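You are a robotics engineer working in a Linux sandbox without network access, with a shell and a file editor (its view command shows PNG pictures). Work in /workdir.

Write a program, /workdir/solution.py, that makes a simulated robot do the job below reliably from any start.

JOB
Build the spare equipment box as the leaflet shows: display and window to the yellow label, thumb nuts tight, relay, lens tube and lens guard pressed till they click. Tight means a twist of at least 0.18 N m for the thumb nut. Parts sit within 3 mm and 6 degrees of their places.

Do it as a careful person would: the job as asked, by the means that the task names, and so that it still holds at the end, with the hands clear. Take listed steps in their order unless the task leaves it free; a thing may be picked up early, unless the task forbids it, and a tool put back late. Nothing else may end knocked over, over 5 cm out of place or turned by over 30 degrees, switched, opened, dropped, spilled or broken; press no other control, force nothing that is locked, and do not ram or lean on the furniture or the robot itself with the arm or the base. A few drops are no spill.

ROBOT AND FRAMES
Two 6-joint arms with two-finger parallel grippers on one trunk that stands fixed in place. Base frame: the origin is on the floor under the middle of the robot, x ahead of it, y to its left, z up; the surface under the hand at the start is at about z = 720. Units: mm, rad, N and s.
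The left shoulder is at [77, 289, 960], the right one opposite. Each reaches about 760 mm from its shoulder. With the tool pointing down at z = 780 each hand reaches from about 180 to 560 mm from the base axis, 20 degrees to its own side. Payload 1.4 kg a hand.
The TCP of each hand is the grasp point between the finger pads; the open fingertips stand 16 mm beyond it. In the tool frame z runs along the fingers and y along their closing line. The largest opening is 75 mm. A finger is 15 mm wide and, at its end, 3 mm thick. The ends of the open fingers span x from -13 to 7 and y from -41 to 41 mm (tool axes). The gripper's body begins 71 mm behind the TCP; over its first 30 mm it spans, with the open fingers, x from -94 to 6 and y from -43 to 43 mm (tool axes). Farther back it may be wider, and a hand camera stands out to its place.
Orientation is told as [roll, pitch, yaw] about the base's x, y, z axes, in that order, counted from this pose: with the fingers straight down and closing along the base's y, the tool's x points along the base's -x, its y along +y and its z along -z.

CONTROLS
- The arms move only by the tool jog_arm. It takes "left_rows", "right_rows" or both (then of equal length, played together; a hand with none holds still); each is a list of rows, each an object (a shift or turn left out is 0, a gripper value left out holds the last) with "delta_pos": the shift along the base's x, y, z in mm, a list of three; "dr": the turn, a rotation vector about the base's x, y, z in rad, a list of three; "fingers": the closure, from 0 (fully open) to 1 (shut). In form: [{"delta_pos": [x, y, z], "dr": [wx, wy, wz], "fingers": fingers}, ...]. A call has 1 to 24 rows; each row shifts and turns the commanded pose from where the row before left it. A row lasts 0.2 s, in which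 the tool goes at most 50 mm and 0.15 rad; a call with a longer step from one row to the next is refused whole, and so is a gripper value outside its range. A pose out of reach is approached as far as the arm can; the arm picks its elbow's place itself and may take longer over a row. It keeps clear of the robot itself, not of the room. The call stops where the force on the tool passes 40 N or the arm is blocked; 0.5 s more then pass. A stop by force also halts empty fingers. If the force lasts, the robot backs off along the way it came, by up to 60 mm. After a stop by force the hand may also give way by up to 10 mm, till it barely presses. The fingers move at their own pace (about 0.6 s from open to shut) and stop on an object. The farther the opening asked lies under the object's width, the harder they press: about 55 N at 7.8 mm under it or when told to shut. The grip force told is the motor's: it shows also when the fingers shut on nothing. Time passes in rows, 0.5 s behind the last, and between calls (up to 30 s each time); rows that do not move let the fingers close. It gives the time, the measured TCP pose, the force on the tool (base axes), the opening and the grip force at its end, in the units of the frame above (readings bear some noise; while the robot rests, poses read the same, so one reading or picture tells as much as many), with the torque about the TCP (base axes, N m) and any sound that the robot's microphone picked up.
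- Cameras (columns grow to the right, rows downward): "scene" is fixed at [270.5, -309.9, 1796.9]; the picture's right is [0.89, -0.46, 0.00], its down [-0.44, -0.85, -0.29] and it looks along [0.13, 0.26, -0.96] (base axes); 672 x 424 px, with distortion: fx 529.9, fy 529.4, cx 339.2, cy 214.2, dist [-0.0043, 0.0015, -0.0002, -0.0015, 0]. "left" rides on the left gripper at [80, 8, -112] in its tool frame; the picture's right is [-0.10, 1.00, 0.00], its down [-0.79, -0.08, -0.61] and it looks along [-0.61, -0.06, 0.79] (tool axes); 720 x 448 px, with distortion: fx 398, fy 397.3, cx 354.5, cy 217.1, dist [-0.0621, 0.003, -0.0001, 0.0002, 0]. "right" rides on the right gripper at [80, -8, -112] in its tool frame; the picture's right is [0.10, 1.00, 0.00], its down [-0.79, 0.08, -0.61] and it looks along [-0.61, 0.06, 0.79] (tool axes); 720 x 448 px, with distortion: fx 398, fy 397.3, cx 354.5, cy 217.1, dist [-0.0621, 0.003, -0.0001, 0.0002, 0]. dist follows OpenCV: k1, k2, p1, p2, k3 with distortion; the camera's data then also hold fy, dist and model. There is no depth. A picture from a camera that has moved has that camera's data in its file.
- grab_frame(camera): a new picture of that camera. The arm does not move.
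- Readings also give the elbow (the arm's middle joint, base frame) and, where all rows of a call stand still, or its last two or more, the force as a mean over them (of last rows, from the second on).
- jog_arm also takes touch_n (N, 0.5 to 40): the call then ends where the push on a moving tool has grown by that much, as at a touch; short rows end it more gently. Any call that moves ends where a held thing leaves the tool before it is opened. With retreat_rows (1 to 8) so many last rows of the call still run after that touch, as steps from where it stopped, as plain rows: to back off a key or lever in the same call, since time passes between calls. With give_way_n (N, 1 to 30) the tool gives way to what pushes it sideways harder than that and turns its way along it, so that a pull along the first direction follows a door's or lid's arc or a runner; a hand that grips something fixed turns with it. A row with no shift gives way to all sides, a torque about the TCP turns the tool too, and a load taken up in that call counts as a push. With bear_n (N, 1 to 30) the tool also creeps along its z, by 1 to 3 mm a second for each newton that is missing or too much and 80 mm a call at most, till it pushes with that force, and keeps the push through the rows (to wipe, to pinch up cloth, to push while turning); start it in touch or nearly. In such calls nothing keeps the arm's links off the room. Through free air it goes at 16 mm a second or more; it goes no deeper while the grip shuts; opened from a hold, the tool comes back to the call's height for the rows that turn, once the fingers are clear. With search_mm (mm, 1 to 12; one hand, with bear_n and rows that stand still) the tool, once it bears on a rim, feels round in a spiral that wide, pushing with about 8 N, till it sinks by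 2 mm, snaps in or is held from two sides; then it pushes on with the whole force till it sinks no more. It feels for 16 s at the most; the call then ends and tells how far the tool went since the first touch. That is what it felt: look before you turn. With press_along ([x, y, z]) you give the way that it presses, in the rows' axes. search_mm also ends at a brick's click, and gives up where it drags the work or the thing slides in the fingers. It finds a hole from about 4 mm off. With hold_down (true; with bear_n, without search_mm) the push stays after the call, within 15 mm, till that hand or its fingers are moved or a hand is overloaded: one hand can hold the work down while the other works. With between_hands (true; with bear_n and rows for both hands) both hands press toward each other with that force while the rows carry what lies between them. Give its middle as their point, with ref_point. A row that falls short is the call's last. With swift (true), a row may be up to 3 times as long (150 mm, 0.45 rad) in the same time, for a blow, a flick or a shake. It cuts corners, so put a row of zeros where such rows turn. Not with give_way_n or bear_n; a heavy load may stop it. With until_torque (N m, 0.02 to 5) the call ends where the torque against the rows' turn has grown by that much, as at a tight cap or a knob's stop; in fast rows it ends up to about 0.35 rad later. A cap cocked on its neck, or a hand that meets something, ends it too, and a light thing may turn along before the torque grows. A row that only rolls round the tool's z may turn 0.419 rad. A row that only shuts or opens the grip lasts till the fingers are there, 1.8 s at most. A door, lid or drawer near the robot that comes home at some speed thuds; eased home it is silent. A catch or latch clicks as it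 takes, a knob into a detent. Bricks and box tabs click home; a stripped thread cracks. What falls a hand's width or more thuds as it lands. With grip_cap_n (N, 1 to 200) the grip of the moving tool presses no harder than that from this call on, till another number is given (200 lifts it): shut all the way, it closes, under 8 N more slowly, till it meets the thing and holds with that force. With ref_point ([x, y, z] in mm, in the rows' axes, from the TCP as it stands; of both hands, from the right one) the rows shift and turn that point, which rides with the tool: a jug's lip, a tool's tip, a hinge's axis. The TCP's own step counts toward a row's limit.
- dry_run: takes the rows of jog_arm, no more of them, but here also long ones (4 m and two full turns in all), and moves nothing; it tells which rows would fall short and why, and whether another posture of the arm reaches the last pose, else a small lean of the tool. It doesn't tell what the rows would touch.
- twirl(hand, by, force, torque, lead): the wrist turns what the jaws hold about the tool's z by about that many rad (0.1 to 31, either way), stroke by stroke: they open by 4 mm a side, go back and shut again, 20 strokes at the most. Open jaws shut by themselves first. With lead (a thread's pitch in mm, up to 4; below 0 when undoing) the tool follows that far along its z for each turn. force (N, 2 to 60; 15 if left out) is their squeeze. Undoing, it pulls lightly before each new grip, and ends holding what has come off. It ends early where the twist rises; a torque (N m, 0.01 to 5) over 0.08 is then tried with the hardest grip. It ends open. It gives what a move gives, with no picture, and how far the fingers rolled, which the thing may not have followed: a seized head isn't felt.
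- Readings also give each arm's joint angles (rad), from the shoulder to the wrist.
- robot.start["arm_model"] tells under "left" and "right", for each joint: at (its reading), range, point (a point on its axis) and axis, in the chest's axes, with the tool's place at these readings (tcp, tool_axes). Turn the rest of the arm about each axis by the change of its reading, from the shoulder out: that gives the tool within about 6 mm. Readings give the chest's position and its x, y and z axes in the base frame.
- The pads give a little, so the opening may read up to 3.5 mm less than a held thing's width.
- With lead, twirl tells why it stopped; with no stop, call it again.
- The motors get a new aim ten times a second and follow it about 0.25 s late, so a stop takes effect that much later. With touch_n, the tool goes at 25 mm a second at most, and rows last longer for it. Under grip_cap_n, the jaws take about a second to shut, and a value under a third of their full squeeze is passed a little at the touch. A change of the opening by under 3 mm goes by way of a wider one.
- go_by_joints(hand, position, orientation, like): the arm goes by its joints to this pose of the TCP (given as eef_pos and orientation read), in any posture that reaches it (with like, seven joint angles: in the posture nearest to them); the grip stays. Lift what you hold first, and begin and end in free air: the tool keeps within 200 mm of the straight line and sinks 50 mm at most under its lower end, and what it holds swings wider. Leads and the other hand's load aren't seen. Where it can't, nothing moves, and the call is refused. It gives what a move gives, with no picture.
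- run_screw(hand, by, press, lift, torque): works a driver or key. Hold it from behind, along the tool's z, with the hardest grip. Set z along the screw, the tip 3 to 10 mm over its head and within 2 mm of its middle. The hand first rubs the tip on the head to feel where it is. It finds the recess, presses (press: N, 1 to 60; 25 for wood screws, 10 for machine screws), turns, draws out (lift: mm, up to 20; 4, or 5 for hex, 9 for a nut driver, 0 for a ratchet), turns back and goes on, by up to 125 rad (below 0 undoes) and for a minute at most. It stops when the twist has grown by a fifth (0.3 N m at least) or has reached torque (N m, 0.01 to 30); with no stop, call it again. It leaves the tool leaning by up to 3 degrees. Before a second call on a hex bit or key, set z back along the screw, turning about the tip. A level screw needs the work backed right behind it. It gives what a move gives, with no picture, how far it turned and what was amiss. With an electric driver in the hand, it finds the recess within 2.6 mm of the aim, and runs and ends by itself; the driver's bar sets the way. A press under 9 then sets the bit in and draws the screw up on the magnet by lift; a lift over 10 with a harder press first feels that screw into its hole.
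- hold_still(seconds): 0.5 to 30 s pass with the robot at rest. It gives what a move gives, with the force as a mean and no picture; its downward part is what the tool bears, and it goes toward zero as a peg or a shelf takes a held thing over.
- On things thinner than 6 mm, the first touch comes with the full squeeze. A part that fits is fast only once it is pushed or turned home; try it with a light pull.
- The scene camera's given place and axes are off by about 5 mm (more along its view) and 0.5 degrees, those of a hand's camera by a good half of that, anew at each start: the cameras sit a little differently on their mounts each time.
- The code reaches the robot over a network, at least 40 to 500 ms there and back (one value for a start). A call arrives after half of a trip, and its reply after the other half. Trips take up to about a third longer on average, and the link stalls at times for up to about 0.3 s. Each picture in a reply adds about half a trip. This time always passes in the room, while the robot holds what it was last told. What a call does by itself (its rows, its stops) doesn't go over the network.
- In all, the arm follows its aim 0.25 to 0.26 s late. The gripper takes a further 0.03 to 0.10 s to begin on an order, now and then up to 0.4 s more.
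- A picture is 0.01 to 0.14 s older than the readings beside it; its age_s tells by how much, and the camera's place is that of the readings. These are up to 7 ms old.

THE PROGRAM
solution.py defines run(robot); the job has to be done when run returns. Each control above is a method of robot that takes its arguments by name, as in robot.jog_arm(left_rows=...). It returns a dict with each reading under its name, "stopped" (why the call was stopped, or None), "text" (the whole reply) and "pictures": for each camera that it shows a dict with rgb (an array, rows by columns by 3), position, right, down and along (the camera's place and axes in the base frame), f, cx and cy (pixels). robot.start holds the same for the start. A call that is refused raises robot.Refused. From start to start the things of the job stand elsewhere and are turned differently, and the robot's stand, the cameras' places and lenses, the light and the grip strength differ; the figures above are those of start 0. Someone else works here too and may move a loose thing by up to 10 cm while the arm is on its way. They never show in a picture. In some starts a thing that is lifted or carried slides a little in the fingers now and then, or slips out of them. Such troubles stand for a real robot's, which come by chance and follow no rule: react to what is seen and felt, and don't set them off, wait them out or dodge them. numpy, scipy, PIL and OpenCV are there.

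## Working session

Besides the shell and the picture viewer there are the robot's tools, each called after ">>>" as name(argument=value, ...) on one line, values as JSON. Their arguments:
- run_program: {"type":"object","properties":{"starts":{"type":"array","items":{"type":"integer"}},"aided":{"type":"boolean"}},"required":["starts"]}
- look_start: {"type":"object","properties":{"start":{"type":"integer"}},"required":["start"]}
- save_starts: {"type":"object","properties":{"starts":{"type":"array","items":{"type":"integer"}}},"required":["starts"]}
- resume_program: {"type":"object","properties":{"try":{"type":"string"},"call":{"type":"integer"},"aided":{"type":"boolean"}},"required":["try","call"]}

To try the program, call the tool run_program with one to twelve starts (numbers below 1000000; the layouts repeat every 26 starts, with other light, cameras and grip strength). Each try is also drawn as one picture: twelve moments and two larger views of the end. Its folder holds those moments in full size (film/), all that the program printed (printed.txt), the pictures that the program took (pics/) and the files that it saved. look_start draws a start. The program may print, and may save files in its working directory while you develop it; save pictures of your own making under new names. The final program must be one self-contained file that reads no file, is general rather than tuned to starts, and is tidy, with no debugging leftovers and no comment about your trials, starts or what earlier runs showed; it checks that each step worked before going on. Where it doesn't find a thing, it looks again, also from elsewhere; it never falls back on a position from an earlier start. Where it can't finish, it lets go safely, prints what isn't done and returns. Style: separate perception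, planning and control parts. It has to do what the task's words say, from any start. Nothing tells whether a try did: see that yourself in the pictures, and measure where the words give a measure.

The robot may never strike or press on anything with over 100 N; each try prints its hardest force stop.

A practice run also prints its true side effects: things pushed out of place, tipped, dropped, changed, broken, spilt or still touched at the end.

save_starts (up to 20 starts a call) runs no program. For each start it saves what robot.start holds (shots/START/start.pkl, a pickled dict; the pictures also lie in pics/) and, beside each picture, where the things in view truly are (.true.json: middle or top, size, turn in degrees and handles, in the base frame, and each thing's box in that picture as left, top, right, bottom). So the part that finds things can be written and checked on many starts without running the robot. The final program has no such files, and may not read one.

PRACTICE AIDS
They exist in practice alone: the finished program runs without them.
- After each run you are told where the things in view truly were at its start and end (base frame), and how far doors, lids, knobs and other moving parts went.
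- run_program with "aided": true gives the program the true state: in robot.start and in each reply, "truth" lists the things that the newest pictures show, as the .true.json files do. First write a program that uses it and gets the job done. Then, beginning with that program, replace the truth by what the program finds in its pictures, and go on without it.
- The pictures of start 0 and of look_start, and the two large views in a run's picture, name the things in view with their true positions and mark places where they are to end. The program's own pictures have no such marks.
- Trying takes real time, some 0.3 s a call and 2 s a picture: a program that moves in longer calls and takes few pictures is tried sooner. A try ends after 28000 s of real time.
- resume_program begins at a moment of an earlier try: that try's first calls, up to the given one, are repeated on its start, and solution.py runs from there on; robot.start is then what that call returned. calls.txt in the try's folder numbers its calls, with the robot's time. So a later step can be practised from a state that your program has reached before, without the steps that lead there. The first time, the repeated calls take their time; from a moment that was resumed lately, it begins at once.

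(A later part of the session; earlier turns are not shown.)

View /workdir/runs/039_start158/film.png

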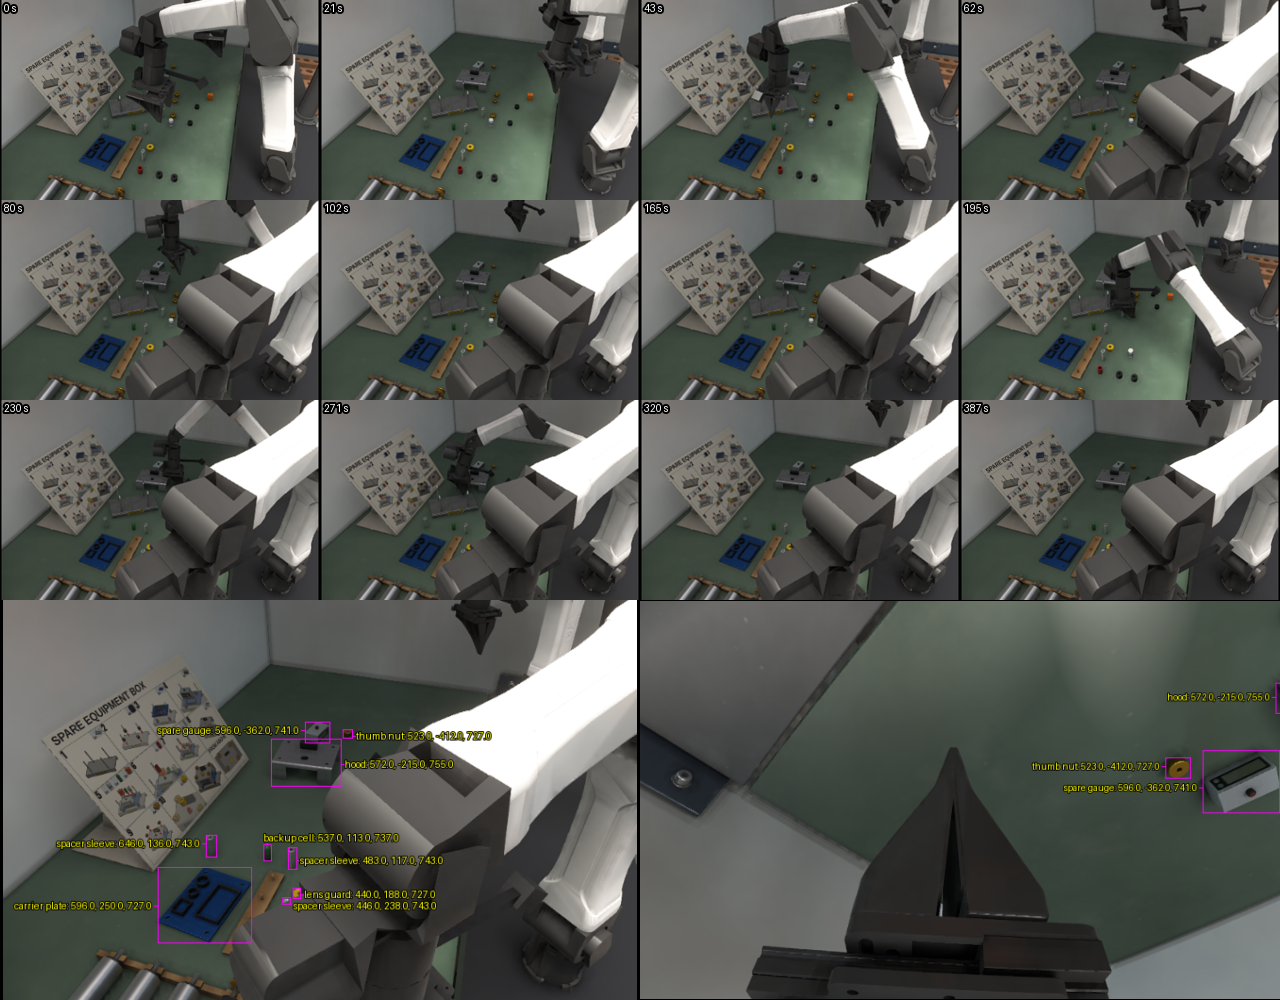

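```bash
cd /workdir; sed -n 150,162p runs/039_start158/calls.txt | cut -c1-700; grep -n "^\[15[5-9]" runs/039_start158/log.txt | cut -c1-600; cat src/k_room.py
```

```text
150 265.6 s grab_frame
151 268.1 s jog_arm
152 270.9 s jog_arm
153 276.5 s jog_arm
154 279.6 s jog_arm
155 280.9 s jog_arm
156 281.9 s jog_arm
157 283.2 s jog_arm
158 284.3 s jog_arm
159 285.3 s jog_arm
160 288.0 s jog_arm
161 293.6 s jog_arm
162 295.4 s jog_arm
241:[155 281s]     ~ jog_a r 4 [-14.9   1.4   0. ]  at [247.3, 49.1, 779.9] F [9.0, -0.1, -1.5] M [0.26, 0.49, 0.02] op 6.3  right hand out of reach, approached as far as the arm can: row 3 (row 3: the arm would meet the robot's body; short by 4.0 mm and 0.0 rad)
242:[156 282s]     ~ jog_a r 1 [-0.  -0.1  0. ]  at [247.2, 49.1, 779.9] F [8.2, 0.5, -1.3] M [0.22, 0.53, -0.02] op 6.3  
243:[157 283s]     ~ jog_a r 2 [0. 0. 0.] {'grip_cap_n': np.int64(200)} at [238.4, 49.2, 778.8] F [0.5, -1.8, 0.2] M [0.07, -0.1, -0.03] op 25.8  
244:[158 284s]     ~ jog_a r 8 [-8.7 -1.  88.2]  at [237.7, 48.4, 780.2] F [2.5, 0.2, -3.0] M [0.11, 0.03, 0.03] op 25.6  right hand out of reach, approached as far as the arm can: row 2 (row 2: the arm would meet the robot's body; short by 9.0 mm and 0.0 rad)
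245:[159 285s]     ~ jog_a r 1 [10.  0.  0.]  at [243.5, 50.3, 781.6] F [0.0, -0.1, 1.8] M [-0.07, 0.02, -0.04] op 25.6  
246:[159 285s]   TROUBLE the right hand did not get to its place: out of reach 
# ======================================================================================
# Planning: free space
# ======================================================================================

FIXED = "fixed"
ROBOT_BODY = [Box((-100, -425, 0), (170, 425, 155)), Cylinder(70, 0, 300, 60, 300), Cylinder(70, 0, 300, 60, -300)]
# Clearances: level, upright.
FINGER_MARGIN, BODY_MARGIN, TRAVEL_MARGIN = (2, 1.4), (7, 5), (16, 14)


def disc(radius):
    return cv2.getStructuringElement(cv2.MORPH_ELLIPSE, (2 * int(radius) + 1,) * 2)


def floor_cells(points):
    """Rows and columns on the floor's grid."""
    cells = np.clip(np.round(FLOOR.cells(points)).astype(int), 0, np.array(FLOOR.size) - 1)
    return cells[..., 1], cells[..., 0]


def paint_hull(image, corners, value, grow=0):
    outline = cv2.convexHull(np.round(FLOOR.cells(corners) * 16).astype(np.int32))
    cv2.fillConvexPoly(image, outline, value, shift=4)
    if grow:
        cv2.polylines(image, [outline], True, value, 2 * grow, shift=4)


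class Clutter:
    """What is not part of the job: how high it stands over the table, and where the table is bare.

    The rim of low clutter is mostly its blind side, so the fingers may go there if they have to."""

    def __init__(self, heights, bare):
        self.plain, self.bare = heights.astype(np.uint16), bare.copy()
        for solid in ROBOT_BODY:
            paint_hull(self.plain, solid.corners(), solid.corners()[:, 2].max())
        self.heights = {level: cv2.dilate(self.plain, disc(level)) for level, _ in (FINGER_MARGIN, BODY_MARGIN, TRAVEL_MARGIN)}
        self.with_rim = self.heights[FINGER_MARGIN[0]]
        self.heights[FINGER_MARGIN[0]] = np.where(self.with_rim > 50, self.with_rim, cv2.erode(self.plain, disc(7)))

    def grazed(self, points):
        """How many points lie in the clutter, its rim included."""
        return int((points[:, 2] - FINGER_MARGIN[1] < TABLE_Z + self.with_rim[floor_cells(points)]).sum())

    def round(self, corners):
        """The clutter round a part with these corners. What the part covers lies lower than it does."""
        covered = np.zeros_like(self.bare)
        paint_hull(covered, corners, 1)
        return Clutter(self.plain * (1 - covered), self.bare) if self.plain[covered > 0].any() else self

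    def berths(self):
        """For each cell, the distances to the nearest clutter of low, middling and great height."""
        return np.dstack([cv2.distanceTransform((self.plain < level).astype(np.uint8), cv2.DIST_L2, 5) for level in (50, 70, 140)])

    def rim(self):
        """Points along the outline of all that stands on the table."""
        outlines = cv2.findContours((self.with_rim > 0).astype(np.uint8), cv2.RETR_LIST, cv2.CHAIN_APPROX_NONE)[0]
        places = FLOOR.place(*np.vstack([np.zeros((1, 2))] + [outline[::8, 0] for outline in outlines]).T)
        return np.column_stack([places, np.full(len(places), TABLE_Z)])


class Room:
    """Height maps of the table with parts on it. What clears them also clears them from straight above."""

    def __init__(self, clutter, poses):
        self.clutter, self.poses = clutter, poses
        hulls = [(pose(hull), thing) for thing, pose in poses.items() for hull in thing.shape.hulls]
        hulls.sort(key=lambda entry: entry[0][:, 2].max())
        self.owners = [FIXED] + [thing for _, thing in hulls]
        self.tops = np.array([TABLE_Z] + [corners[:, 2].max() for corners, _ in hulls])
        self.maps = {level: np.zeros(FLOOR.size[::-1], np.uint8) for level in clutter.heights}
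        for (level, image), (number, (corners, _)) in itertools.product(self.maps.items(), enumerate(hulls, 1)):
            paint_hull(image, corners, number, level)

    def blockers(self, points, margin):
        """The parts that come within the margin of these points; FIXED stands for all else."""
        level, gap = margin
        cells, low = floor_cells(points), points[:, 2] - gap
        numbers = self.maps[level][cells]
        found = {self.owners[n] for n in np.unique(numbers[low < self.tops[numbers]])}
        return found | ({FIXED} if (low < TABLE_Z + self.clutter.heights[level][cells]).any() else set())

    def hand_blockers(self, side, tool, opening):
        return self.blockers(tool(finger_points(opening)), FINGER_MARGIN) | self.blockers(tool(body_points(side)), BODY_MARGIN)

    def tidied(self):
        """The room without the small loose parts."""
        return Room(self.clutter, {thing: pose for thing, pose in self.poses.items() if thing.where == "built" or is_large(thing.kind)})

    def clearance(self, reserved=()):
        """For each cell, the distance to the nearest part, clutter, table edge or reserved hull."""
        free = (self.clutter.bare & (self.maps[FINGER_MARGIN[0]] == 0)).astype(np.uint8)
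        for corners in reserved:
            paint_hull(free, corners, 0)
        return cv2.distanceTransform(free, cv2.DIST_L2, 5)


@functools.cache
def one_finger():
    points = []
    for z in np.concatenate([np.arange(FINGER_TIP, -20, -3), np.arange(-20, -66, -5)]):
        far, thick = (np.interp(-z, -FINGER[:, 0], FINGER[:, n]) for n in (1, 2))
        step = 3.5 if z > -20 else 6
        points += [(x, y, z) for x in np.linspace(far, FINGER_FRONT, int((FINGER_FRONT - far) / step) + 2)
                   for y in np.linspace(0, thick, int(thick / step) + 2)]
    return np.array(points)


def finger_points(opening):
    finger = one_finger() + (0, opening / 2, 0)
    return np.vstack([finger, finger * (1, -1, 1)])


@functools.cache
def body_points(side):
    """Points on the gripper's body, the wrist, the camera's stalk and the camera."""
    x, y, _ = MOUNTS[side].p
    cube = MOUNTS[side](Box((-10, -10, -20), (10, 10, 0)).skin(10))
    boxes = Box((-94, -45, -101), (6, 45, -68)), Box((-84, -40, -205), (-4, 40, -101)), Box((0, y - 8, -140), (x, y + 8, -120))
    return np.vstack([cube, *(box.skin(12) for box in boxes)])


def hand_touches(side, tool, opening, shape, pose):
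    """Whether the open hand comes too near to this one shape."""
    local = pose.inv() @ tool
    return (shape.distance(local(finger_points(opening))).min() < 1.2
            or shape.distance(local(body_points(side))).min() < 6)


# ======================================================================================
# Planning: paths
# ======================================================================================

# The radius and the height of a hand that is drawn in.
DRAWN_IN = (250, 980)


def joints_for(belief, side, tool):
    """The joint readings at which the hand truly has this pose, or None if it can't."""
    found = belief.joints_at(side, tool)
    able = found and all(map(within_limits, found)) and all(np.abs(found[1] - q).max() > 0.05 for q in belief.barred[side])
    return found[1] if able else None


def between(a, b, share):
    return Pose(a.p + share * (b.p - a.p), rot_of(share * vector_of(b.R @ a.R.T)) @ a.R)


def lifted(belief, side, tool, level):
    """The pose raised to at least this level, and drawn in or out until the arm reaches it with no less ease."""
    bearing, _ = polar_of(side, tool.p)
    found = belief.joints_at(side, tool)
    if found and level <= tool.p[2]:
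        return tool
    elbow = min(EASY_ELBOW, found[1][2] - 0.03) if found else EASY_ELBOW
    for back in sorted(range(-100, 200, 10), key=abs):
        raised = tool.raised(max(level - tool.p[2], 0)).shifted(rot_z(bearing) @ (-back, 0, 0))
        joints = joints_for(belief, side, raised)
        if joints is not None and joints[2] > elbow:
            return raised
    return None


def viewpoints(belief, point, distance=330.0, rolls=(0.0, 0.9, -0.9), tilt=0.0):
    """Sides and tool poses from which a point shows well above the fingers, those nearest to the tilt first."""
    found = []
    for side, roll in itertools.product(SIDES, rolls):
        for lean in sorted(np.arange(-0.15, 0.8, 0.075), key=lambda lean: abs(lean - tilt)):
            axes = tool_axes(polar_of(side, point)[0] + roll, lean)
            tool = Pose(point - axes @ (MOUNTS[side].p + distance * rot_y(-0.4)[:, 2]), axes)
            joints = joints_for(belief, side, tool)
            if joints is not None and joints[2] > EASY_ELBOW and 200 < tool.p[0] < 640 and tool.p[2] > TABLE_Z + 125:
                found.append((abs(lean - tilt) + 0.1 * abs(roll), side, tool))
                break
    return [entry[1:] for entry in sorted(found, key=lambda entry: entry[0])]


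def side_views(belief, pose):
    """Viewpoints from which a part's front or back shows, those that face it most squarely first."""
    views = viewpoints(belief, pose.p + 15 * UP, 300.0, (0.0, 0.7, -0.7, 1.4, -1.4), 0.3)
    return sorted(views, key=lambda view: -abs(unit(pose.inv()(view[1](MOUNTS[view[0]].p)))[1]))


def plan_leg(belief, room, side, start, goal, opening, load):
    """The lowest clear way across: the poses over start and goal between which the joints turn evenly.

    load holds the corners of what is carried, in the tool's frame."""
    cloud = np.vstack([finger_points(opening)[::3], body_points(side)[::2], np.reshape(load, (-1, 3))])
    for level in np.arange(max(start.p[2], goal.p[2]) - 60, 1080, 15):
        ends = [lifted(belief, side, tool, level) for tool in (start, goal)]
        if None in ends:
            break
        a, b = (belief.joints_at(side, tool)[0] for tool in ends)
        across = (belief.frame(side) @ forward(side, q) for q in np.linspace(a, b, int(np.abs(b - a).max() / 0.03) + 2))
        slanted = [between(tool, end, share) for tool, end in zip((start, goal), ends)
                   for share in (0.25, 0.5, 0.75) if norm(tool.p[:2] - end.p[:2]) > 1]
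        if not (any(room.blockers(tool(cloud), TRAVEL_MARGIN) for tool in across)
                or any(room.blockers(tool(cloud), FINGER_MARGIN) for tool in slanted)):
            return ends
    return None


def plan_route(belief, room, side, start, goal, opening, load):
    """The ends and the goal of each leg of a clear way: straight across, or by way of a pose near the robot. None if there is none."""
    drawn_in = [polar_tool(side, SIGN[side] * polar_of(side, tool.p)[0], *DRAWN_IN) for tool in (goal, start)]
    for stops in [[goal]] + [[tool, goal] for tool in drawn_in]:
        legs = [(plan_leg(belief, room, side, a, b, opening, load), b) for a, b in zip([start, *stops], stops)]
        if all(ends for ends, _ in legs):
            return legs
    return None
```

```bash
cd /workdir; cat src/l_grips.py; cat dev/lib.py
```

```text
# ======================================================================================
# Planning: grips
# ======================================================================================

@dataclass(frozen=True)
class Hold:
    """Where a part can be pinched. The fingers stay above `floor` and go `ahead` of the point `at`.

    `across` is their closing line, if only one fits."""
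    width: float
    floor: float
    across: float = None
    at: tuple = (0.0, 0.0)
    cost: float = 0.0
    ahead: float = 0.0


ALONG_X, ALONG_Y = 0.0, np.pi / 2
HOLDS = {
    "damper": [Hold(20, 3.5)],
    "sleeve": [Hold(14, 22), Hold(14, 31, cost=0.5)],
    "nut": [Hold(25, 4.5)],
    "cell": [Hold(14, 14)],
    "drier": [Hold(18, 14)],
    "relay": [Hold(18, 14, ALONG_Y), Hold(24, 14, ALONG_X, ahead=3.5)],
    "tube": [Hold(16, 7)],
    "guard": [Hold(26, 3.5)],
    "gauge": [Hold(39.5, 18, ALONG_Y)],
    "plate": [Hold(46.7, 6.5, ALONG_Y, GAUGE_SEAT)],
    "hood": [Hold(14, 53, ALONG_Y, (0.0, HOOD_HANDLE_Y)), Hold(44, 53, ALONG_X, (0.0, HOOD_HANDLE_Y), cost=0.5)],
    "bracket": [Hold(5, 27, at=stud) for stud in STUDS],
}
# Holds that serve only to move a part on the table.
SPARE_HOLDS = {
    "gauge": [Hold(69.3, 18, ALONG_X, cost=2), Hold(9.5, 37, cost=5)],
    "plate": [Hold(23.4, 6.5, at=DRIER_SEAT, cost=2), Hold(19.6, 6.5, at=CELL_SEAT, cost=2),
              Hold(3.5, 6.5, ALONG_X, (-36.8, -26.0), 4), Hold(3.5, 6.5, ALONG_X, (36.8, -26.0), 4)],
}
ORIENTED = ("plate", "gauge", "hood")
TILTS = np.radians([0, 10, 20, 28, 35, 41, 46, *range(50, 69, 2)])
BUILD_TILTS = TILTS[:1]
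# Tilts a quarter turn apart at which both the camera and the gripper's body clear the table.
TIPPED = {np.radians(a): np.radians(b) for a, b in ((52, -38), (-38, 52))}
LOWEST_PINCH = 11.5
NUT_REST, NUT_PITCH, NUT_OPENING = 6.0, 1.0, 35.0
HEADINGS = np.radians(np.arange(-105, 106, 15))
# For a part that can't be taken otherwise: how deep the fingers go at the least, their tilts and their headings.
ALL_ROUND = [*TILTS, *-TILTS[1:5]], np.radians(np.arange(-112, 113, 8))
FAR_OUT = np.radians(np.arange(50, 70)), np.radians(np.arange(-24, 25, 3))
LAST_RESORTS = [(9.0, *ALL_ROUND), (9.0, *FAR_OUT), (7.0, *FAR_OUT), (5.5, *FAR_OUT)]
PICK_GAPS, RELEASE_GAPS = (10.0, 6.5, 4.0), (5.0, 3.0)


@dataclass
class Grip:
    """A hand's way to hold a part at one pose. `clear` is how far the hand must rise to be over the part."""
    side: str
    hold: Hold
    tilt: float
    heading: float
    pose: Pose
    tool: Pose
    opening: float
    clear: float
    blockers: set
    cost: float
    key: tuple


def holds_at(kind, pose):
    """The frame in which a part at this pose has its holds, and the holds. The frame leans as the part does."""
    if not toppled(pose):
        return pose, HOLDS[kind]
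    level = levelled(kind, pose)
    on_head = level.lean > 2
    x, y, _ = level.R[:, 0 if on_head else 2]
    frame = upright(*footing(kind, level), np.arctan2(y, x))
    length, width, height = np.ptp(frame.inv()(level(SHAPES[kind].corners)), axis=0)
    floor = max(height / 2, LOWEST_PINCH) - 9.5
    holds = [Hold(width, floor)] if on_head and HOLDS[kind][0].across is None else [
        Hold(width, floor, ALONG_Y), Hold(length, floor, ALONG_X, cost=0 if on_head else 4)]
    return pose @ level.inv() @ frame, [hold for hold in holds if hold.width < FULL_OPENING - 4]


def grip_tool(hold, frame, heading, tilt):
    lean = tipping(UP, frame.R[:, 2]) if frame.lean > 1e-3 else np.eye(3)
    axes = lean @ tool_axes(heading, tilt)
    height = hold.floor + 7 * np.cos(tilt) + 6.5 * abs(np.sin(tilt))
    return Pose(frame((*hold.at, height)) + lean @ rot_z(heading)[:, 0] * hold.ahead - axes @ PINCH, axes)


def make_grip(belief, room, thing, pose, side, hold, heading, tilt, tool, gaps, rise):
    """This grip with its best opening, or None if the arm can't take it and rise from it.

    Two grips with the same key hold a part in the same way. A part whose middle lies off the closing line is apt to swing."""
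    joints = [joints_for(belief, side, tool.raised(z)) for z in (0, rise)]
    if any(q is None for q in joints):
        return None
    bend = min(q[2] for q in joints) - STRAIGHT_ELBOW
    lever = abs(np.cross(pose(thing.shape.middle) - tool(PINCH), tool.R[:, 1])[2]) * (thing.kind == "plate")
    cost = hold.cost + lever / 10 + 3 * abs(tilt) + 0.3 * joints[0][5] ** 2 + abs(joints[0][4]) + 6 * max(0.55 - bend, 0)
    key = side, hold, tilt, round(np.degrees(heading - pose.yaw)) % 360 if thing.kind in ORIENTED else 0
    clear = pose(thing.shape.corners)[:, 2].max() - tool(one_finger())[:, 2].min() + 4
    if hand_touches(side, tool, hold.width + 3, thing.shape, pose):
        return None
    best, when_shut = None, room.blockers(tool(finger_points(hold.width)), FINGER_MARGIN)
    for number, gap in enumerate(gaps):
        opening = min(hold.width + 2 * gap, FULL_OPENING)
        blockers = room.hand_blockers(side, tool, opening) | when_shut
        if FIXED not in blockers and not hand_touches(side, tool, opening, thing.shape, pose):
            hindrance = 10 * len(blockers) + np.sqrt(room.clutter.grazed(tool(finger_points(opening))))
            grip = Grip(side, hold, tilt, heading, pose, tool, opening, clear, blockers, cost + number + hindrance, key)
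            best = grip if best is None or grip.cost < best.cost else best
            if not hindrance:
                break
    return best


def headings_for(side, hold, frame, turns=HEADINGS):
    if hold.across is None:
        return polar_of(side, frame((*hold.at, 0)))[0] + turns
    return frame.yaw + hold.across + np.array([-1, 1]) * np.pi / 2


def grips_with(belief, room, thing, pose, holds, tilts, gaps, rise, turns=HEADINGS, most=3):
    """The grips with these holds, the best first: for each heading, the first tilts that the arm can take."""
    frame, grips = holds_at(thing.kind, pose)[0], []
    for side, hold in itertools.product(SIDES, holds):
        for heading in headings_for(side, hold, frame, turns):
            made = (make_grip(belief, room, thing, pose, side, hold, heading, tilt, grip_tool(hold, frame, heading, tilt), gaps, rise)
                    for tilt in tilts)
            grips += itertools.islice(filter(None, made), most)
    return sorted(grips, key=lambda grip: grip.cost)


def grips_at(belief, room, thing, pose, tilts=TILTS, gaps=PICK_GAPS, rise=50.0):
    """The plain grips that can take the part at this pose or leave it there, the best first."""
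    return grips_with(belief, room, thing, pose, holds_at(thing.kind, pose)[1], tilts, gaps, rise)


def can_be_freed(grip):
    return all(other.where == "table" and other.kind != "bracket" for other in grip.blockers)


def picks_for(belief, room, thing):
    """The grips that can take a part where it is, the best first.

    One that is hemmed in, or at the end of the arm's reach, is tried in more ways and with the very fingertips."""
    pose = belief.pose(thing)
    frame, holds = holds_at(thing.kind, pose)
    holds = holds + ([] if toppled(pose) else SPARE_HOLDS.get(thing.kind, []))
    top = frame.inv()(pose(thing.shape.hulls[0]))[:, 2].max()
    grips = grips_at(belief, room, thing, pose)
    for depth, tilts, turns in LAST_RESORTS:
        if any(map(can_be_freed, grips)):
            break
        tips = [replace(hold, floor=max(hold.floor, top - depth), ahead=-2.0) for hold in holds]
        grips = grips_with(belief, room, thing, pose, holds if thing.kind in ORIENTED else tips, tilts, PICK_GAPS, 30.0, turns, None)
    return grips


def tipping_grips(belief, room, thing, pose):
    """The grips with which a toppled part can be tipped a quarter turn towards upright, the best first."""
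    frame, holds = holds_at(thing.kind, pose)
    grips = []
    for side, hold, tilt in itertools.product(SIDES, holds, TIPPED):
        for heading in headings_for(side, hold, frame):
            tool = grip_tool(hold, frame, heading, tilt)
            quarter = tool_axes(heading, TIPPED[tilt]) @ tool.R.T
            after = head_up(thing.kind, resting(thing.kind, quarter @ pose.R, np.zeros(3)))
            if after.lean < levelled(thing.kind, pose).lean - 0.7:
                tool = tool.shifted(max(LOWEST_PINCH - after(thing.shape.middle)[2], 0) * quarter[2])
                grips.append(make_grip(belief, room, thing, pose, side, hold, heading, tilt, tool, PICK_GAPS, 40.0))
    return sorted(filter(None, grips), key=lambda grip: grip.cost)


def followed(grip, pose):
    """The tool's pose for a grip when the part is at this pose instead of the planned one."""
    if grip.hold.across is None:
        return grip.tool.shifted(pose((*grip.hold.at, 0)) - grip.pose((*grip.hold.at, 0)))
    return pose @ grip.pose.inv() @ grip.tool


def nut_tool(side, pose, angle):
    """The tool's pose on a nut, rolled by an angle from the arm's bearing."""
    return grip_tool(HOLDS["nut"][0], pose.raised(0.5), polar_of(side, pose.p)[0] + angle, 0.0)


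def roll_angle(side, tool, pose):
    """The angle by which a tool on a nut is rolled from the arm's bearing."""
    return wrap(np.arctan2(-tool.R[1, 0], -tool.R[0, 0]) - polar_of(side, pose.p)[0])


def can_roll(belief, side, pose, angle):
    joints = joints_for(belief, side, nut_tool(side, pose.raised(NUT_REST), angle))
    return joints is not None and joints[2] > STRAIGHT_ELBOW + 0.2


def roll_range(belief, side, pose):
    """The least and the greatest angle to which the hand can roll round a nut at this pose."""
    def limit(angles):
        return max(itertools.takewhile(lambda angle: can_roll(belief, side, pose, angle), angles), key=abs, default=angles[0])

    return limit(np.linspace(-0.4, -1.6, 13)), limit(np.linspace(0.4, 1.6, 13))


def best_by_key(grips):
    return {grip.key: grip for grip in reversed(grips) if not grip.blockers}


# ======================================================================================
# Planning: carrying a part
# ======================================================================================

SPOT_GRID = Grid((230, -680), (710, 640), 12).points.reshape(-1, 2)
EASY_REACH, UPRIGHT_REACH = (260.0, 450.0), 462.0


@dataclass
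class Move:
    """One hand takes a part with one grip and leaves it at a pose with the matching one."""
    thing: Thing
    pick: Grip
    place: Grip
    pose: Pose


def free_spots(room, thing, giver, takers, reserved, near, crowd=(), most=14):
    """Places on the table for a part, within the giver's reach and as near to a taker as may be.

    The way there from `near` had best not cross the clutter, and the spot be free of the small parts in `crowd`."""
    radius, way = thing.shape.radius, SPOT_GRID - near[:2]
    spare = room.clearance(reserved)[floor_cells(SPOT_GRID)] - radius
    berths = room.clutter.berths[floor_cells(near[:2] + np.linspace(0, 1, 15)[:, None, None] * way)]
    reach = {side: np.linalg.norm(SPOT_GRID - ARM_BASE[side][:2], axis=1) for side in SIDES}
    awkward = {side: np.abs(r - np.clip(r, *EASY_REACH)) for side, r in reach.items()}
    beyond = reach[giver] > max(polar_of(giver, near)[1], UPRIGHT_REACH) + 30
    onward = np.minimum.reduce([awkward[side] for side in takers])
    cost = (100 * beyond + 20 * (onward > 30) + onward / 10 + awkward[giver] / 40
            + np.maximum(min(45, 900 / radius + 15) - spare, 0) / 5 + np.linalg.norm(way, axis=1) / 200
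            + np.maximum(np.minimum(berths[0], radius + 15) - berths.min(0), 0) @ (0.05, 0.1, 0.15)
            + sum(1.5 * (np.linalg.norm(SPOT_GRID - place[:2], axis=1) < radius + 12) for place in crowd))
    spots = []
    for n in np.argsort(cost):
        if spare[n] > 10 and all(norm(SPOT_GRID[n] - spot) > 35 for spot in spots):
            spots.append(SPOT_GRID[n])
            if len(spots) == most:
                break
    return spots


def table_places(belief, room, thing, pick, spot, tilt):
    """The ways in which a part held with this grip can be put down at a spot with this tilt, the best first."""
    load = pick.tool.inv() @ pick.pose
    for turn in sorted(HEADINGS, key=abs):
        heading = polar_of(pick.side, spot)[0] + turn
        there = resting(thing.kind, tool_axes(heading, tilt) @ load.R, np.array([*spot, TABLE_Z]))
        place = make_grip(belief, room, thing, there, pick.side, pick.hold, heading, tilt, there @ load.inv(), RELEASE_GAPS[:1], 50.0)
        if place and not place.blockers:
            yield Move(thing, pick, place, there)


def table_move(belief, room, thing, picks, suits=None, takers=SIDES, reserved=(), tipped=False):
    """A move with one of these grips to a free spot, and to a pose that suits what comes next; or None.

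    For a large part, small ones may have to be cleared from that spot. A part that does not rest on the table may hide another."""
    pose, among = belief.pose(thing), room.tidied() if is_large(thing.kind) else room
    if thing.z > TABLE_Z + 3 or thing.lie is not None:
        reserved = [*reserved, pose(thing.shape.corners)]
    crowd = [place.p for other, place in room.poses.items() if other not in among.poses]
    for pick in sorted(best_by_key(picks).values(), key=lambda grip: grip.cost + 4 * (grip.side not in takers))[:5]:
        for spot in free_spots(among, thing, pick.side, takers, reserved, pose.p, crowd):
            for move in table_places(belief, among, thing, pick, spot, TIPPED[pick.tilt] if tipped else pick.tilt):
                if suits is None or suits(among, head_up(thing.kind, move.pose)):
                    return move
                if pick.hold.across is None and thing.kind not in ORIENTED and not toppled(move.pose):
                    break
    return None


def in_the_way(room, move):
    """The parts that keep a part from being put down as planned."""
    floor = move.pose(move.thing.shape.skin) * (1, 1, 0) + (TABLE_Z + 6) * UP
    return (room.blockers(floor, BODY_MARGIN) | room.hand_blockers(move.place.side, move.place.tool, move.place.opening)) - {FIXED}


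def return_move(belief, room, thing, grip):
    """The move that puts a held part on a free spot the way it was taken up; or else back where it was."""
    spots = free_spots(room, thing, grip.side, [grip.side], (), grip.pose.p, most=30)
    moves = (move for spot in spots for move in table_places(belief, room, thing, grip, spot, grip.tilt))
    return next(moves, Move(thing, grip, grip, grip.pose))


def landing(belief, room, move, load):
    """The tool's pose that puts a held part down as planned; or leaning, if it has swung so far that the hand can't make up for it."""
    kind, place = move.thing.kind, move.place
    for share in (1, 0.5, 0):
        tool = resting(kind, between(place.tool @ load, move.pose, share).R, footing(kind, move.pose)) @ load.inv()
        if joints_for(belief, place.side, tool) is not None and FIXED not in room.hand_blockers(place.side, tool, place.opening):
            break
    return tool


def righting_move(belief, room, thing):
    """The next move towards standing a part up that leans or has toppled, or None; and the grips that were thought of."""
    def can_go_on(among, pose):
        return not toppled(pose) or best_by_key(tipping_grips(belief, among, thing, pose))

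    move = table_move(belief, room, thing, tipping_grips(belief, room, thing, belief.pose(thing)), can_go_on, tipped=True)
    picks = picks_for(belief, room, thing)
    return move or table_move(belief, room, thing, picks, can_go_on) or table_move(belief, room, thing, picks), picks


def seating_move(belief, room, thing, pose, places):
    """The next move towards one of these grips at this pose, or None; and the grips that were thought of."""
    def moves_from(among, there):
        grips = best_by_key(grips_at(belief, among, thing, there, sorted({grip.tilt for grip in places.values()})))
        return [Move(thing, pick, places[key], pose) for key, pick in grips.items() if key in places]

    def can_go_on(among, there):
        return min(polar_of(side, there.p)[1] for side in takers) < UPRIGHT_REACH + 60 and moves_from(among, there)

    picks, takers = picks_for(belief, room, thing), {grip.side for grip in places.values()}
    moves = moves_from(room, belief.pose(thing))
    if moves:
        return min(moves, key=lambda move: move.pick.cost + move.place.cost), picks
    steps = (table_move(belief, room, thing, picks, suits, takers) for suits in (can_go_on, None) if places)
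    return next(filter(None, steps), None), picks


import glob,pickle,sys,os
os.environ['OPENBLAS_NUM_THREADS']='1'
sys.path.insert(0,'/workdir/dev')
for _f in sorted(glob.glob('/workdir/src/*.py')): exec(compile(open(_f).read(),_f,'exec'))
from mont import mont
np.set_printoptions(precision=2,suppress=True,linewidth=170)
exec(open('/workdir/dev/util.py').read())
```

```bash
cd /workdir; cat dev/util.py | head -60; cat src/c_parts.py | sed -n 1,90p
```

```text
NAMES={'stud bracket':'bracket','damper':'damper','spacer sleeve':'sleeve','carrier plate':'plate','spare gauge':'gauge','backup cell':'cell','drier cartridge':'drier','hood':'hood','thumb nut':'nut','relay':'relay','lens tube':'tube','lens guard':'guard'}
def nominal_mount(side):
    s=1 if side=='left' else -1
    right=np.array([-0.10*s,1,0]); along=np.array([-0.61,-0.06*s,0.79]); down=np.array([-0.79,-0.08*s,-0.61])
    return Pose(MOUNTS[side].p,Rotation.from_matrix(np.array([right,down,along]).T).as_matrix())
def truth_of(L):
    T={}
    for l in L:
        for t in l['truth'] or []: T[(t['name'],tuple(t['centre']))]=t
    return [(NAMES[t['name']],upright(t['centre'][0],t['centre'][1],t['foot_top_z'][0],np.radians(t['yaw']))) for t in T.values()]
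def pic_of(l):
    P=Picture(l['pic'],l['cam'],l['opening'])
    if l['cam']!='scene': mask_gripper(P,nominal_mount(l['cam']))
    return P
def draw(P,placed,z=1,blockers=(),gain=1.3,col=(0,0,255),im=None):
    if im is None:
        im=cv2.resize(cv2.convertScaleAbs(P.rgb[...,::-1].copy(),alpha=gain),None,fx=z,fy=z,interpolation=cv2.INTER_CUBIC)
    if placed:
      e=expected_edges(P,placed,blockers,spacing=3 if z>1 else 4)
      for u in e.pixels: cv2.circle(im,(int(((u[0]+.5)*z-.5)*16),int(((u[1]+.5)*z-.5)*16)),10 if z<3 else 16,col,-1,cv2.LINE_AA,4)
    return im
def true_pose(P,truth,verbose=False):
    placed=[(SHAPES[n],p) for n,p in truth if n in SHAPES]
    f=fit_edges(P,placed,P.pose.p,freedom_of(8,3.0))
    P.pose=f.move.inv()@P.pose
    f=fit_edges(P,placed,P.on_level(P.centre-[0,100],720),freedom_of(5,1.5))
    P.pose=f.move.inv()@P.pose
    return f
def plane(P,T,o,a,b,ra,rb,s=4,gain=1.5,grid=10):
    A,B=np.meshgrid(np.arange(*ra,1/s),np.arange(*rb,1/s))
    X=T(np.array(o)+A[...,None]*np.array(a)+B[...,None]*np.array(b))
    im=cv2.convertScaleAbs(P.colours(P.project(X))[...,::-1].copy(),alpha=gain); ov=im.copy()
    for x in range(ra[0],ra[1],grid): cv2.line(ov,(int((x-ra[0])*s),0),(int((x-ra[0])*s),2000),(0,0,255) if x%50==0 else (0,255,255),1)
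    for x in range(rb[0],rb[1],grid): cv2.line(ov,(0,int((x-rb[0])*s)),(2000,int((x-rb[0])*s)),(0,0,255) if x%50==0 else (0,255,255),1)
    im=cv2.addWeighted(im,0.6,ov,0.4,0)
    for x in range(ra[0],ra[1],2*grid): cv2.putText(im,str(x),(int((x-ra[0])*s),12),0,0.4,(255,0,255),1)
    for x in range(rb[0],rb[1],grid): cv2.putText(im,str(x),(0,int((x-rb[0])*s)),0,0.4,(255,0,255),1)
    return im
ex,ey,ez=np.eye(3)
def survey_log(s):
    f=sorted(glob.glob(f'/workdir/runs/01[012]_start{s}/log.pkl'))[-1]; st,L=pickle.load(open(f,'rb')); T=[]
    for l in L:
        for t in l['truth']:
            if t['name'] in NAMES and not any(k[0]==NAMES[t['name']] and norm(k[1].p[:2]-t['centre'][:2])<3 for k in T):
                T.append((NAMES[t['name']],upright(t['centre'][0],t['centre'][1],t['foot_top_z'][0],np.radians(t['yaw']))))
    return st,L,T
def survey_pics(s):
    st,L,T=survey_log(s); Ps=[]; tw={}
    for side in SIDES:
        pairs=[(told_camera(l['pic']),tool_of(side,l['o'])@MOUNTS[side]) for l in L[1:] if l['cam']==side]
        tw[side]=np.median([[*(c.p-t.p),*vector_of(c.R@t.R.T)] for t,c in pairs],0)
    for l in L[1:]:
        side=l['cam']; t=told_camera(l['pic'])
        P=Picture(side,l['pic'],t.moved(tw[side],t.p)@MOUNTS[side].inv(),joints_of(side,l['o']),l['opening']); P.camera=side; mask_gripper(P,MOUNTS[side]); Ps.append(P)
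    return st,MOUNTS,Ps,T,L[0]['pic']
def true_pics(s):
    st,told,Ps,T,S=survey_pics(s); poses,mean=pickle.load(open(f'/workdir/dev/cache/true{s}.pkl','rb'))
    for P,(p,R) in zip(Ps,poses): P.pose=Pose(p,R)
    return st,told,Ps,T,S
def crop(P,X,r,out=64):
# ======================================================================================
# Geometry: the gripper and the parts
# ======================================================================================

MOUNTS = {side: Pose((80, -8 * SIGN[side], -112), rot_z(-0.1 * SIGN[side]) @ rot_y(-0.658) @ rot_z(np.pi / 2)) for side in SIDES}
FULL_OPENING = 75.0
FINGER_TIP = 16.0
# Sections of a finger along the tool's z: z, its far side in x, its thickness.
FINGER = np.array([[16, -6, 2.2], [8, -13, 3.2], [0, -20, 4.3], [-12, -32, 6.7], [-30, -50, 14.7],
                   [-50, -85, 24], [-66, -94, 24]], float)
FINGER_FRONT = 7.0
PINCH = np.array([0.5, 0.0, 9.0])


def finger_pieces(opening):
    """The corners of the convex pieces that make up both fingers, in the tool's frame."""
    for side, (a, b) in itertools.product((-1, 1), zip(FINGER, FINGER[1:])):
        yield np.array([(x, side * (opening / 2 + y), z) for z, far, thick in (a, b)
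                        for x in (FINGER_FRONT, far) for y in (0, thick)])


STUDS = [(58.0 * i, 40.0 * j) for j in (1, -1) for i in (-1, 1)]
GAUGE_SEAT, RELAY_SEAT, CELL_SEAT, DRIER_SEAT = (0.0, -26.0), (-31.0, 29.3), (3.0, 29.3), (33.0, 29.3)
HOOD_HANDLE_Y, HOOD_SEAT_Z, HOOD_LEGS = 19.0, 38.9, [(-56.5, -53.5), (56.5, -53.5)]

SHAPES = {
    "damper": Shape([Cylinder(9.9, 0, 14.7)], [Ring(3.4, 14.7), Ring(3.4, 0)]),
    "sleeve": Shape([Cylinder(6.9, 0, 45.6)], [Ring(3.4, 45.6), Ring(3.4, 0)]),
    "nut": Shape([Cylinder(12.4, 4.5, 13.9), Cylinder(6, 0, 4.5, rims="")], [Ring(3.2, 13.9), Ring(6, 0), Ring(3.2, 0)]),
    "cell": Shape([Cylinder(6.8, 0, 31.1), Cylinder(2.3, 31.1, 32.7, rims="top")]),
    "drier": Shape([Cylinder(8.8, 0, 32.8)]),
    "relay": Shape([centred_box(23.1, 17.3, 0, 30.1)]),
    "tube": Shape([Cylinder(7.8, 0, 23.8)], [Ring(5.0, 23.8), Ring(5.0, 0)]),
    "guard": Shape([Cylinder(12.9, 0, 13.2)], [Ring(4.8, 13.2), Ring(8.3, 0)]),
    "gauge": Shape([centred_box(69.3, 38.7, 0, 35.4), Cylinder(4.7, 35.4, 41.5)]),
    "plate": Shape([centred_box(139.8, 103.8, 0, 4.4, rims="top bottom"),
                    centred_box(77, 46.7, 4.4, 13.4, *GAUGE_SEAT), centred_box(30.7, 24.6, 4.4, 13.1, *RELAY_SEAT),
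                    Cylinder(9.8, 4.4, 14.6, *CELL_SEAT), Cylinder(11.7, 4.4, 14.6, *DRIER_SEAT)],
                   [Ring(3.5, 4.4, x, y) for x, y in STUDS]
                   + [Ring(7.2, 14.6, *CELL_SEAT), Ring(9.2, 14.6, *DRIER_SEAT)],
                   [centred_box(70.4, 40, 4.4, 30, *GAUGE_SEAT)]),
    "bracket": Shape([centred_box(199.6, 104.7, 1.5, 19.3, rims="top")]
                     + [Cylinder(2.6, 19.3, 101.6, x, y) for x, y in STUDS]),
    "hood": Shape([centred_box(147.2, 112.3, 0, 49.6, rims="top"), centred_box(42.6, 12.8, 50.8, 68.5, 0, HOOD_HANDLE_Y)],
                  [Ring(3.9, 49.6, x, y) for x, y in STUDS] + [Ring(9.2, 49.6, *GAUGE_SEAT)]),
}


# The ways in which a part can lie when it is not upright: its top towards x or y, or downwards.
TOP_X, TOP_Y, TOP_DOWN = rot_y(np.pi / 2), rot_x(-np.pi / 2), rot_x(np.pi)
LIES = {"damper": [TOP_X], "sleeve": [TOP_X], "cell": [TOP_X], "drier": [TOP_X], "tube": [TOP_X],
        "nut": [TOP_X, TOP_DOWN], "guard": [TOP_X, TOP_DOWN], "relay": [TOP_X, TOP_Y],
        "gauge": [TOP_X, TOP_Y, TOP_Y.T, TOP_DOWN], "plate": [], "hood": [], "bracket": []}
# Parts whose ends are alike; and parts whose ends differ only by a mark on the top, with the least contrast that it has.
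LIKE_ENDS, MARKED_TOPS = ("damper", "sleeve", "drier", "tube"), {"relay": 0.06, "cell": 0.1}


def toppled(pose):
    return pose.lean > np.pi / 4


def is_large(kind):
    return SHAPES[kind].radius > 60


def resting_up(kind, pose):
    """The direction in a part's frame that points up once it has sunk onto its nearest face or side."""
    up = pose.R[2]
    if isinstance(SHAPES[kind].solids[0], Cylinder) and abs(up[2]) < np.sqrt(0.5):
        return unit(up * (1, 1, 0))
    return np.sign(up) * (np.arange(3) == np.abs(up).argmax())


def levelled(kind, pose):
    """The pose turned about the part's middle till it no longer leans."""
    turn = tipping(pose.R @ resting_up(kind, pose), UP)
    return pose.moved((0, 0, 0, *vector_of(turn)), pose(SHAPES[kind].middle))


def resting(kind, turn, place):
    """The pose of a part that is turned so and rests with its middle over this place."""
    shape = SHAPES[kind]
    return Pose(place - np.array([*(turn @ shape.middle)[:2], (shape.corners @ turn[2]).min()]), turn)


def footing(kind, pose):
    """The place under a part's middle, at the height of its lowest point."""
    return np.array([*pose(SHAPES[kind].middle)[:2], pose(SHAPES[kind].corners)[:, 2].min()])
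```

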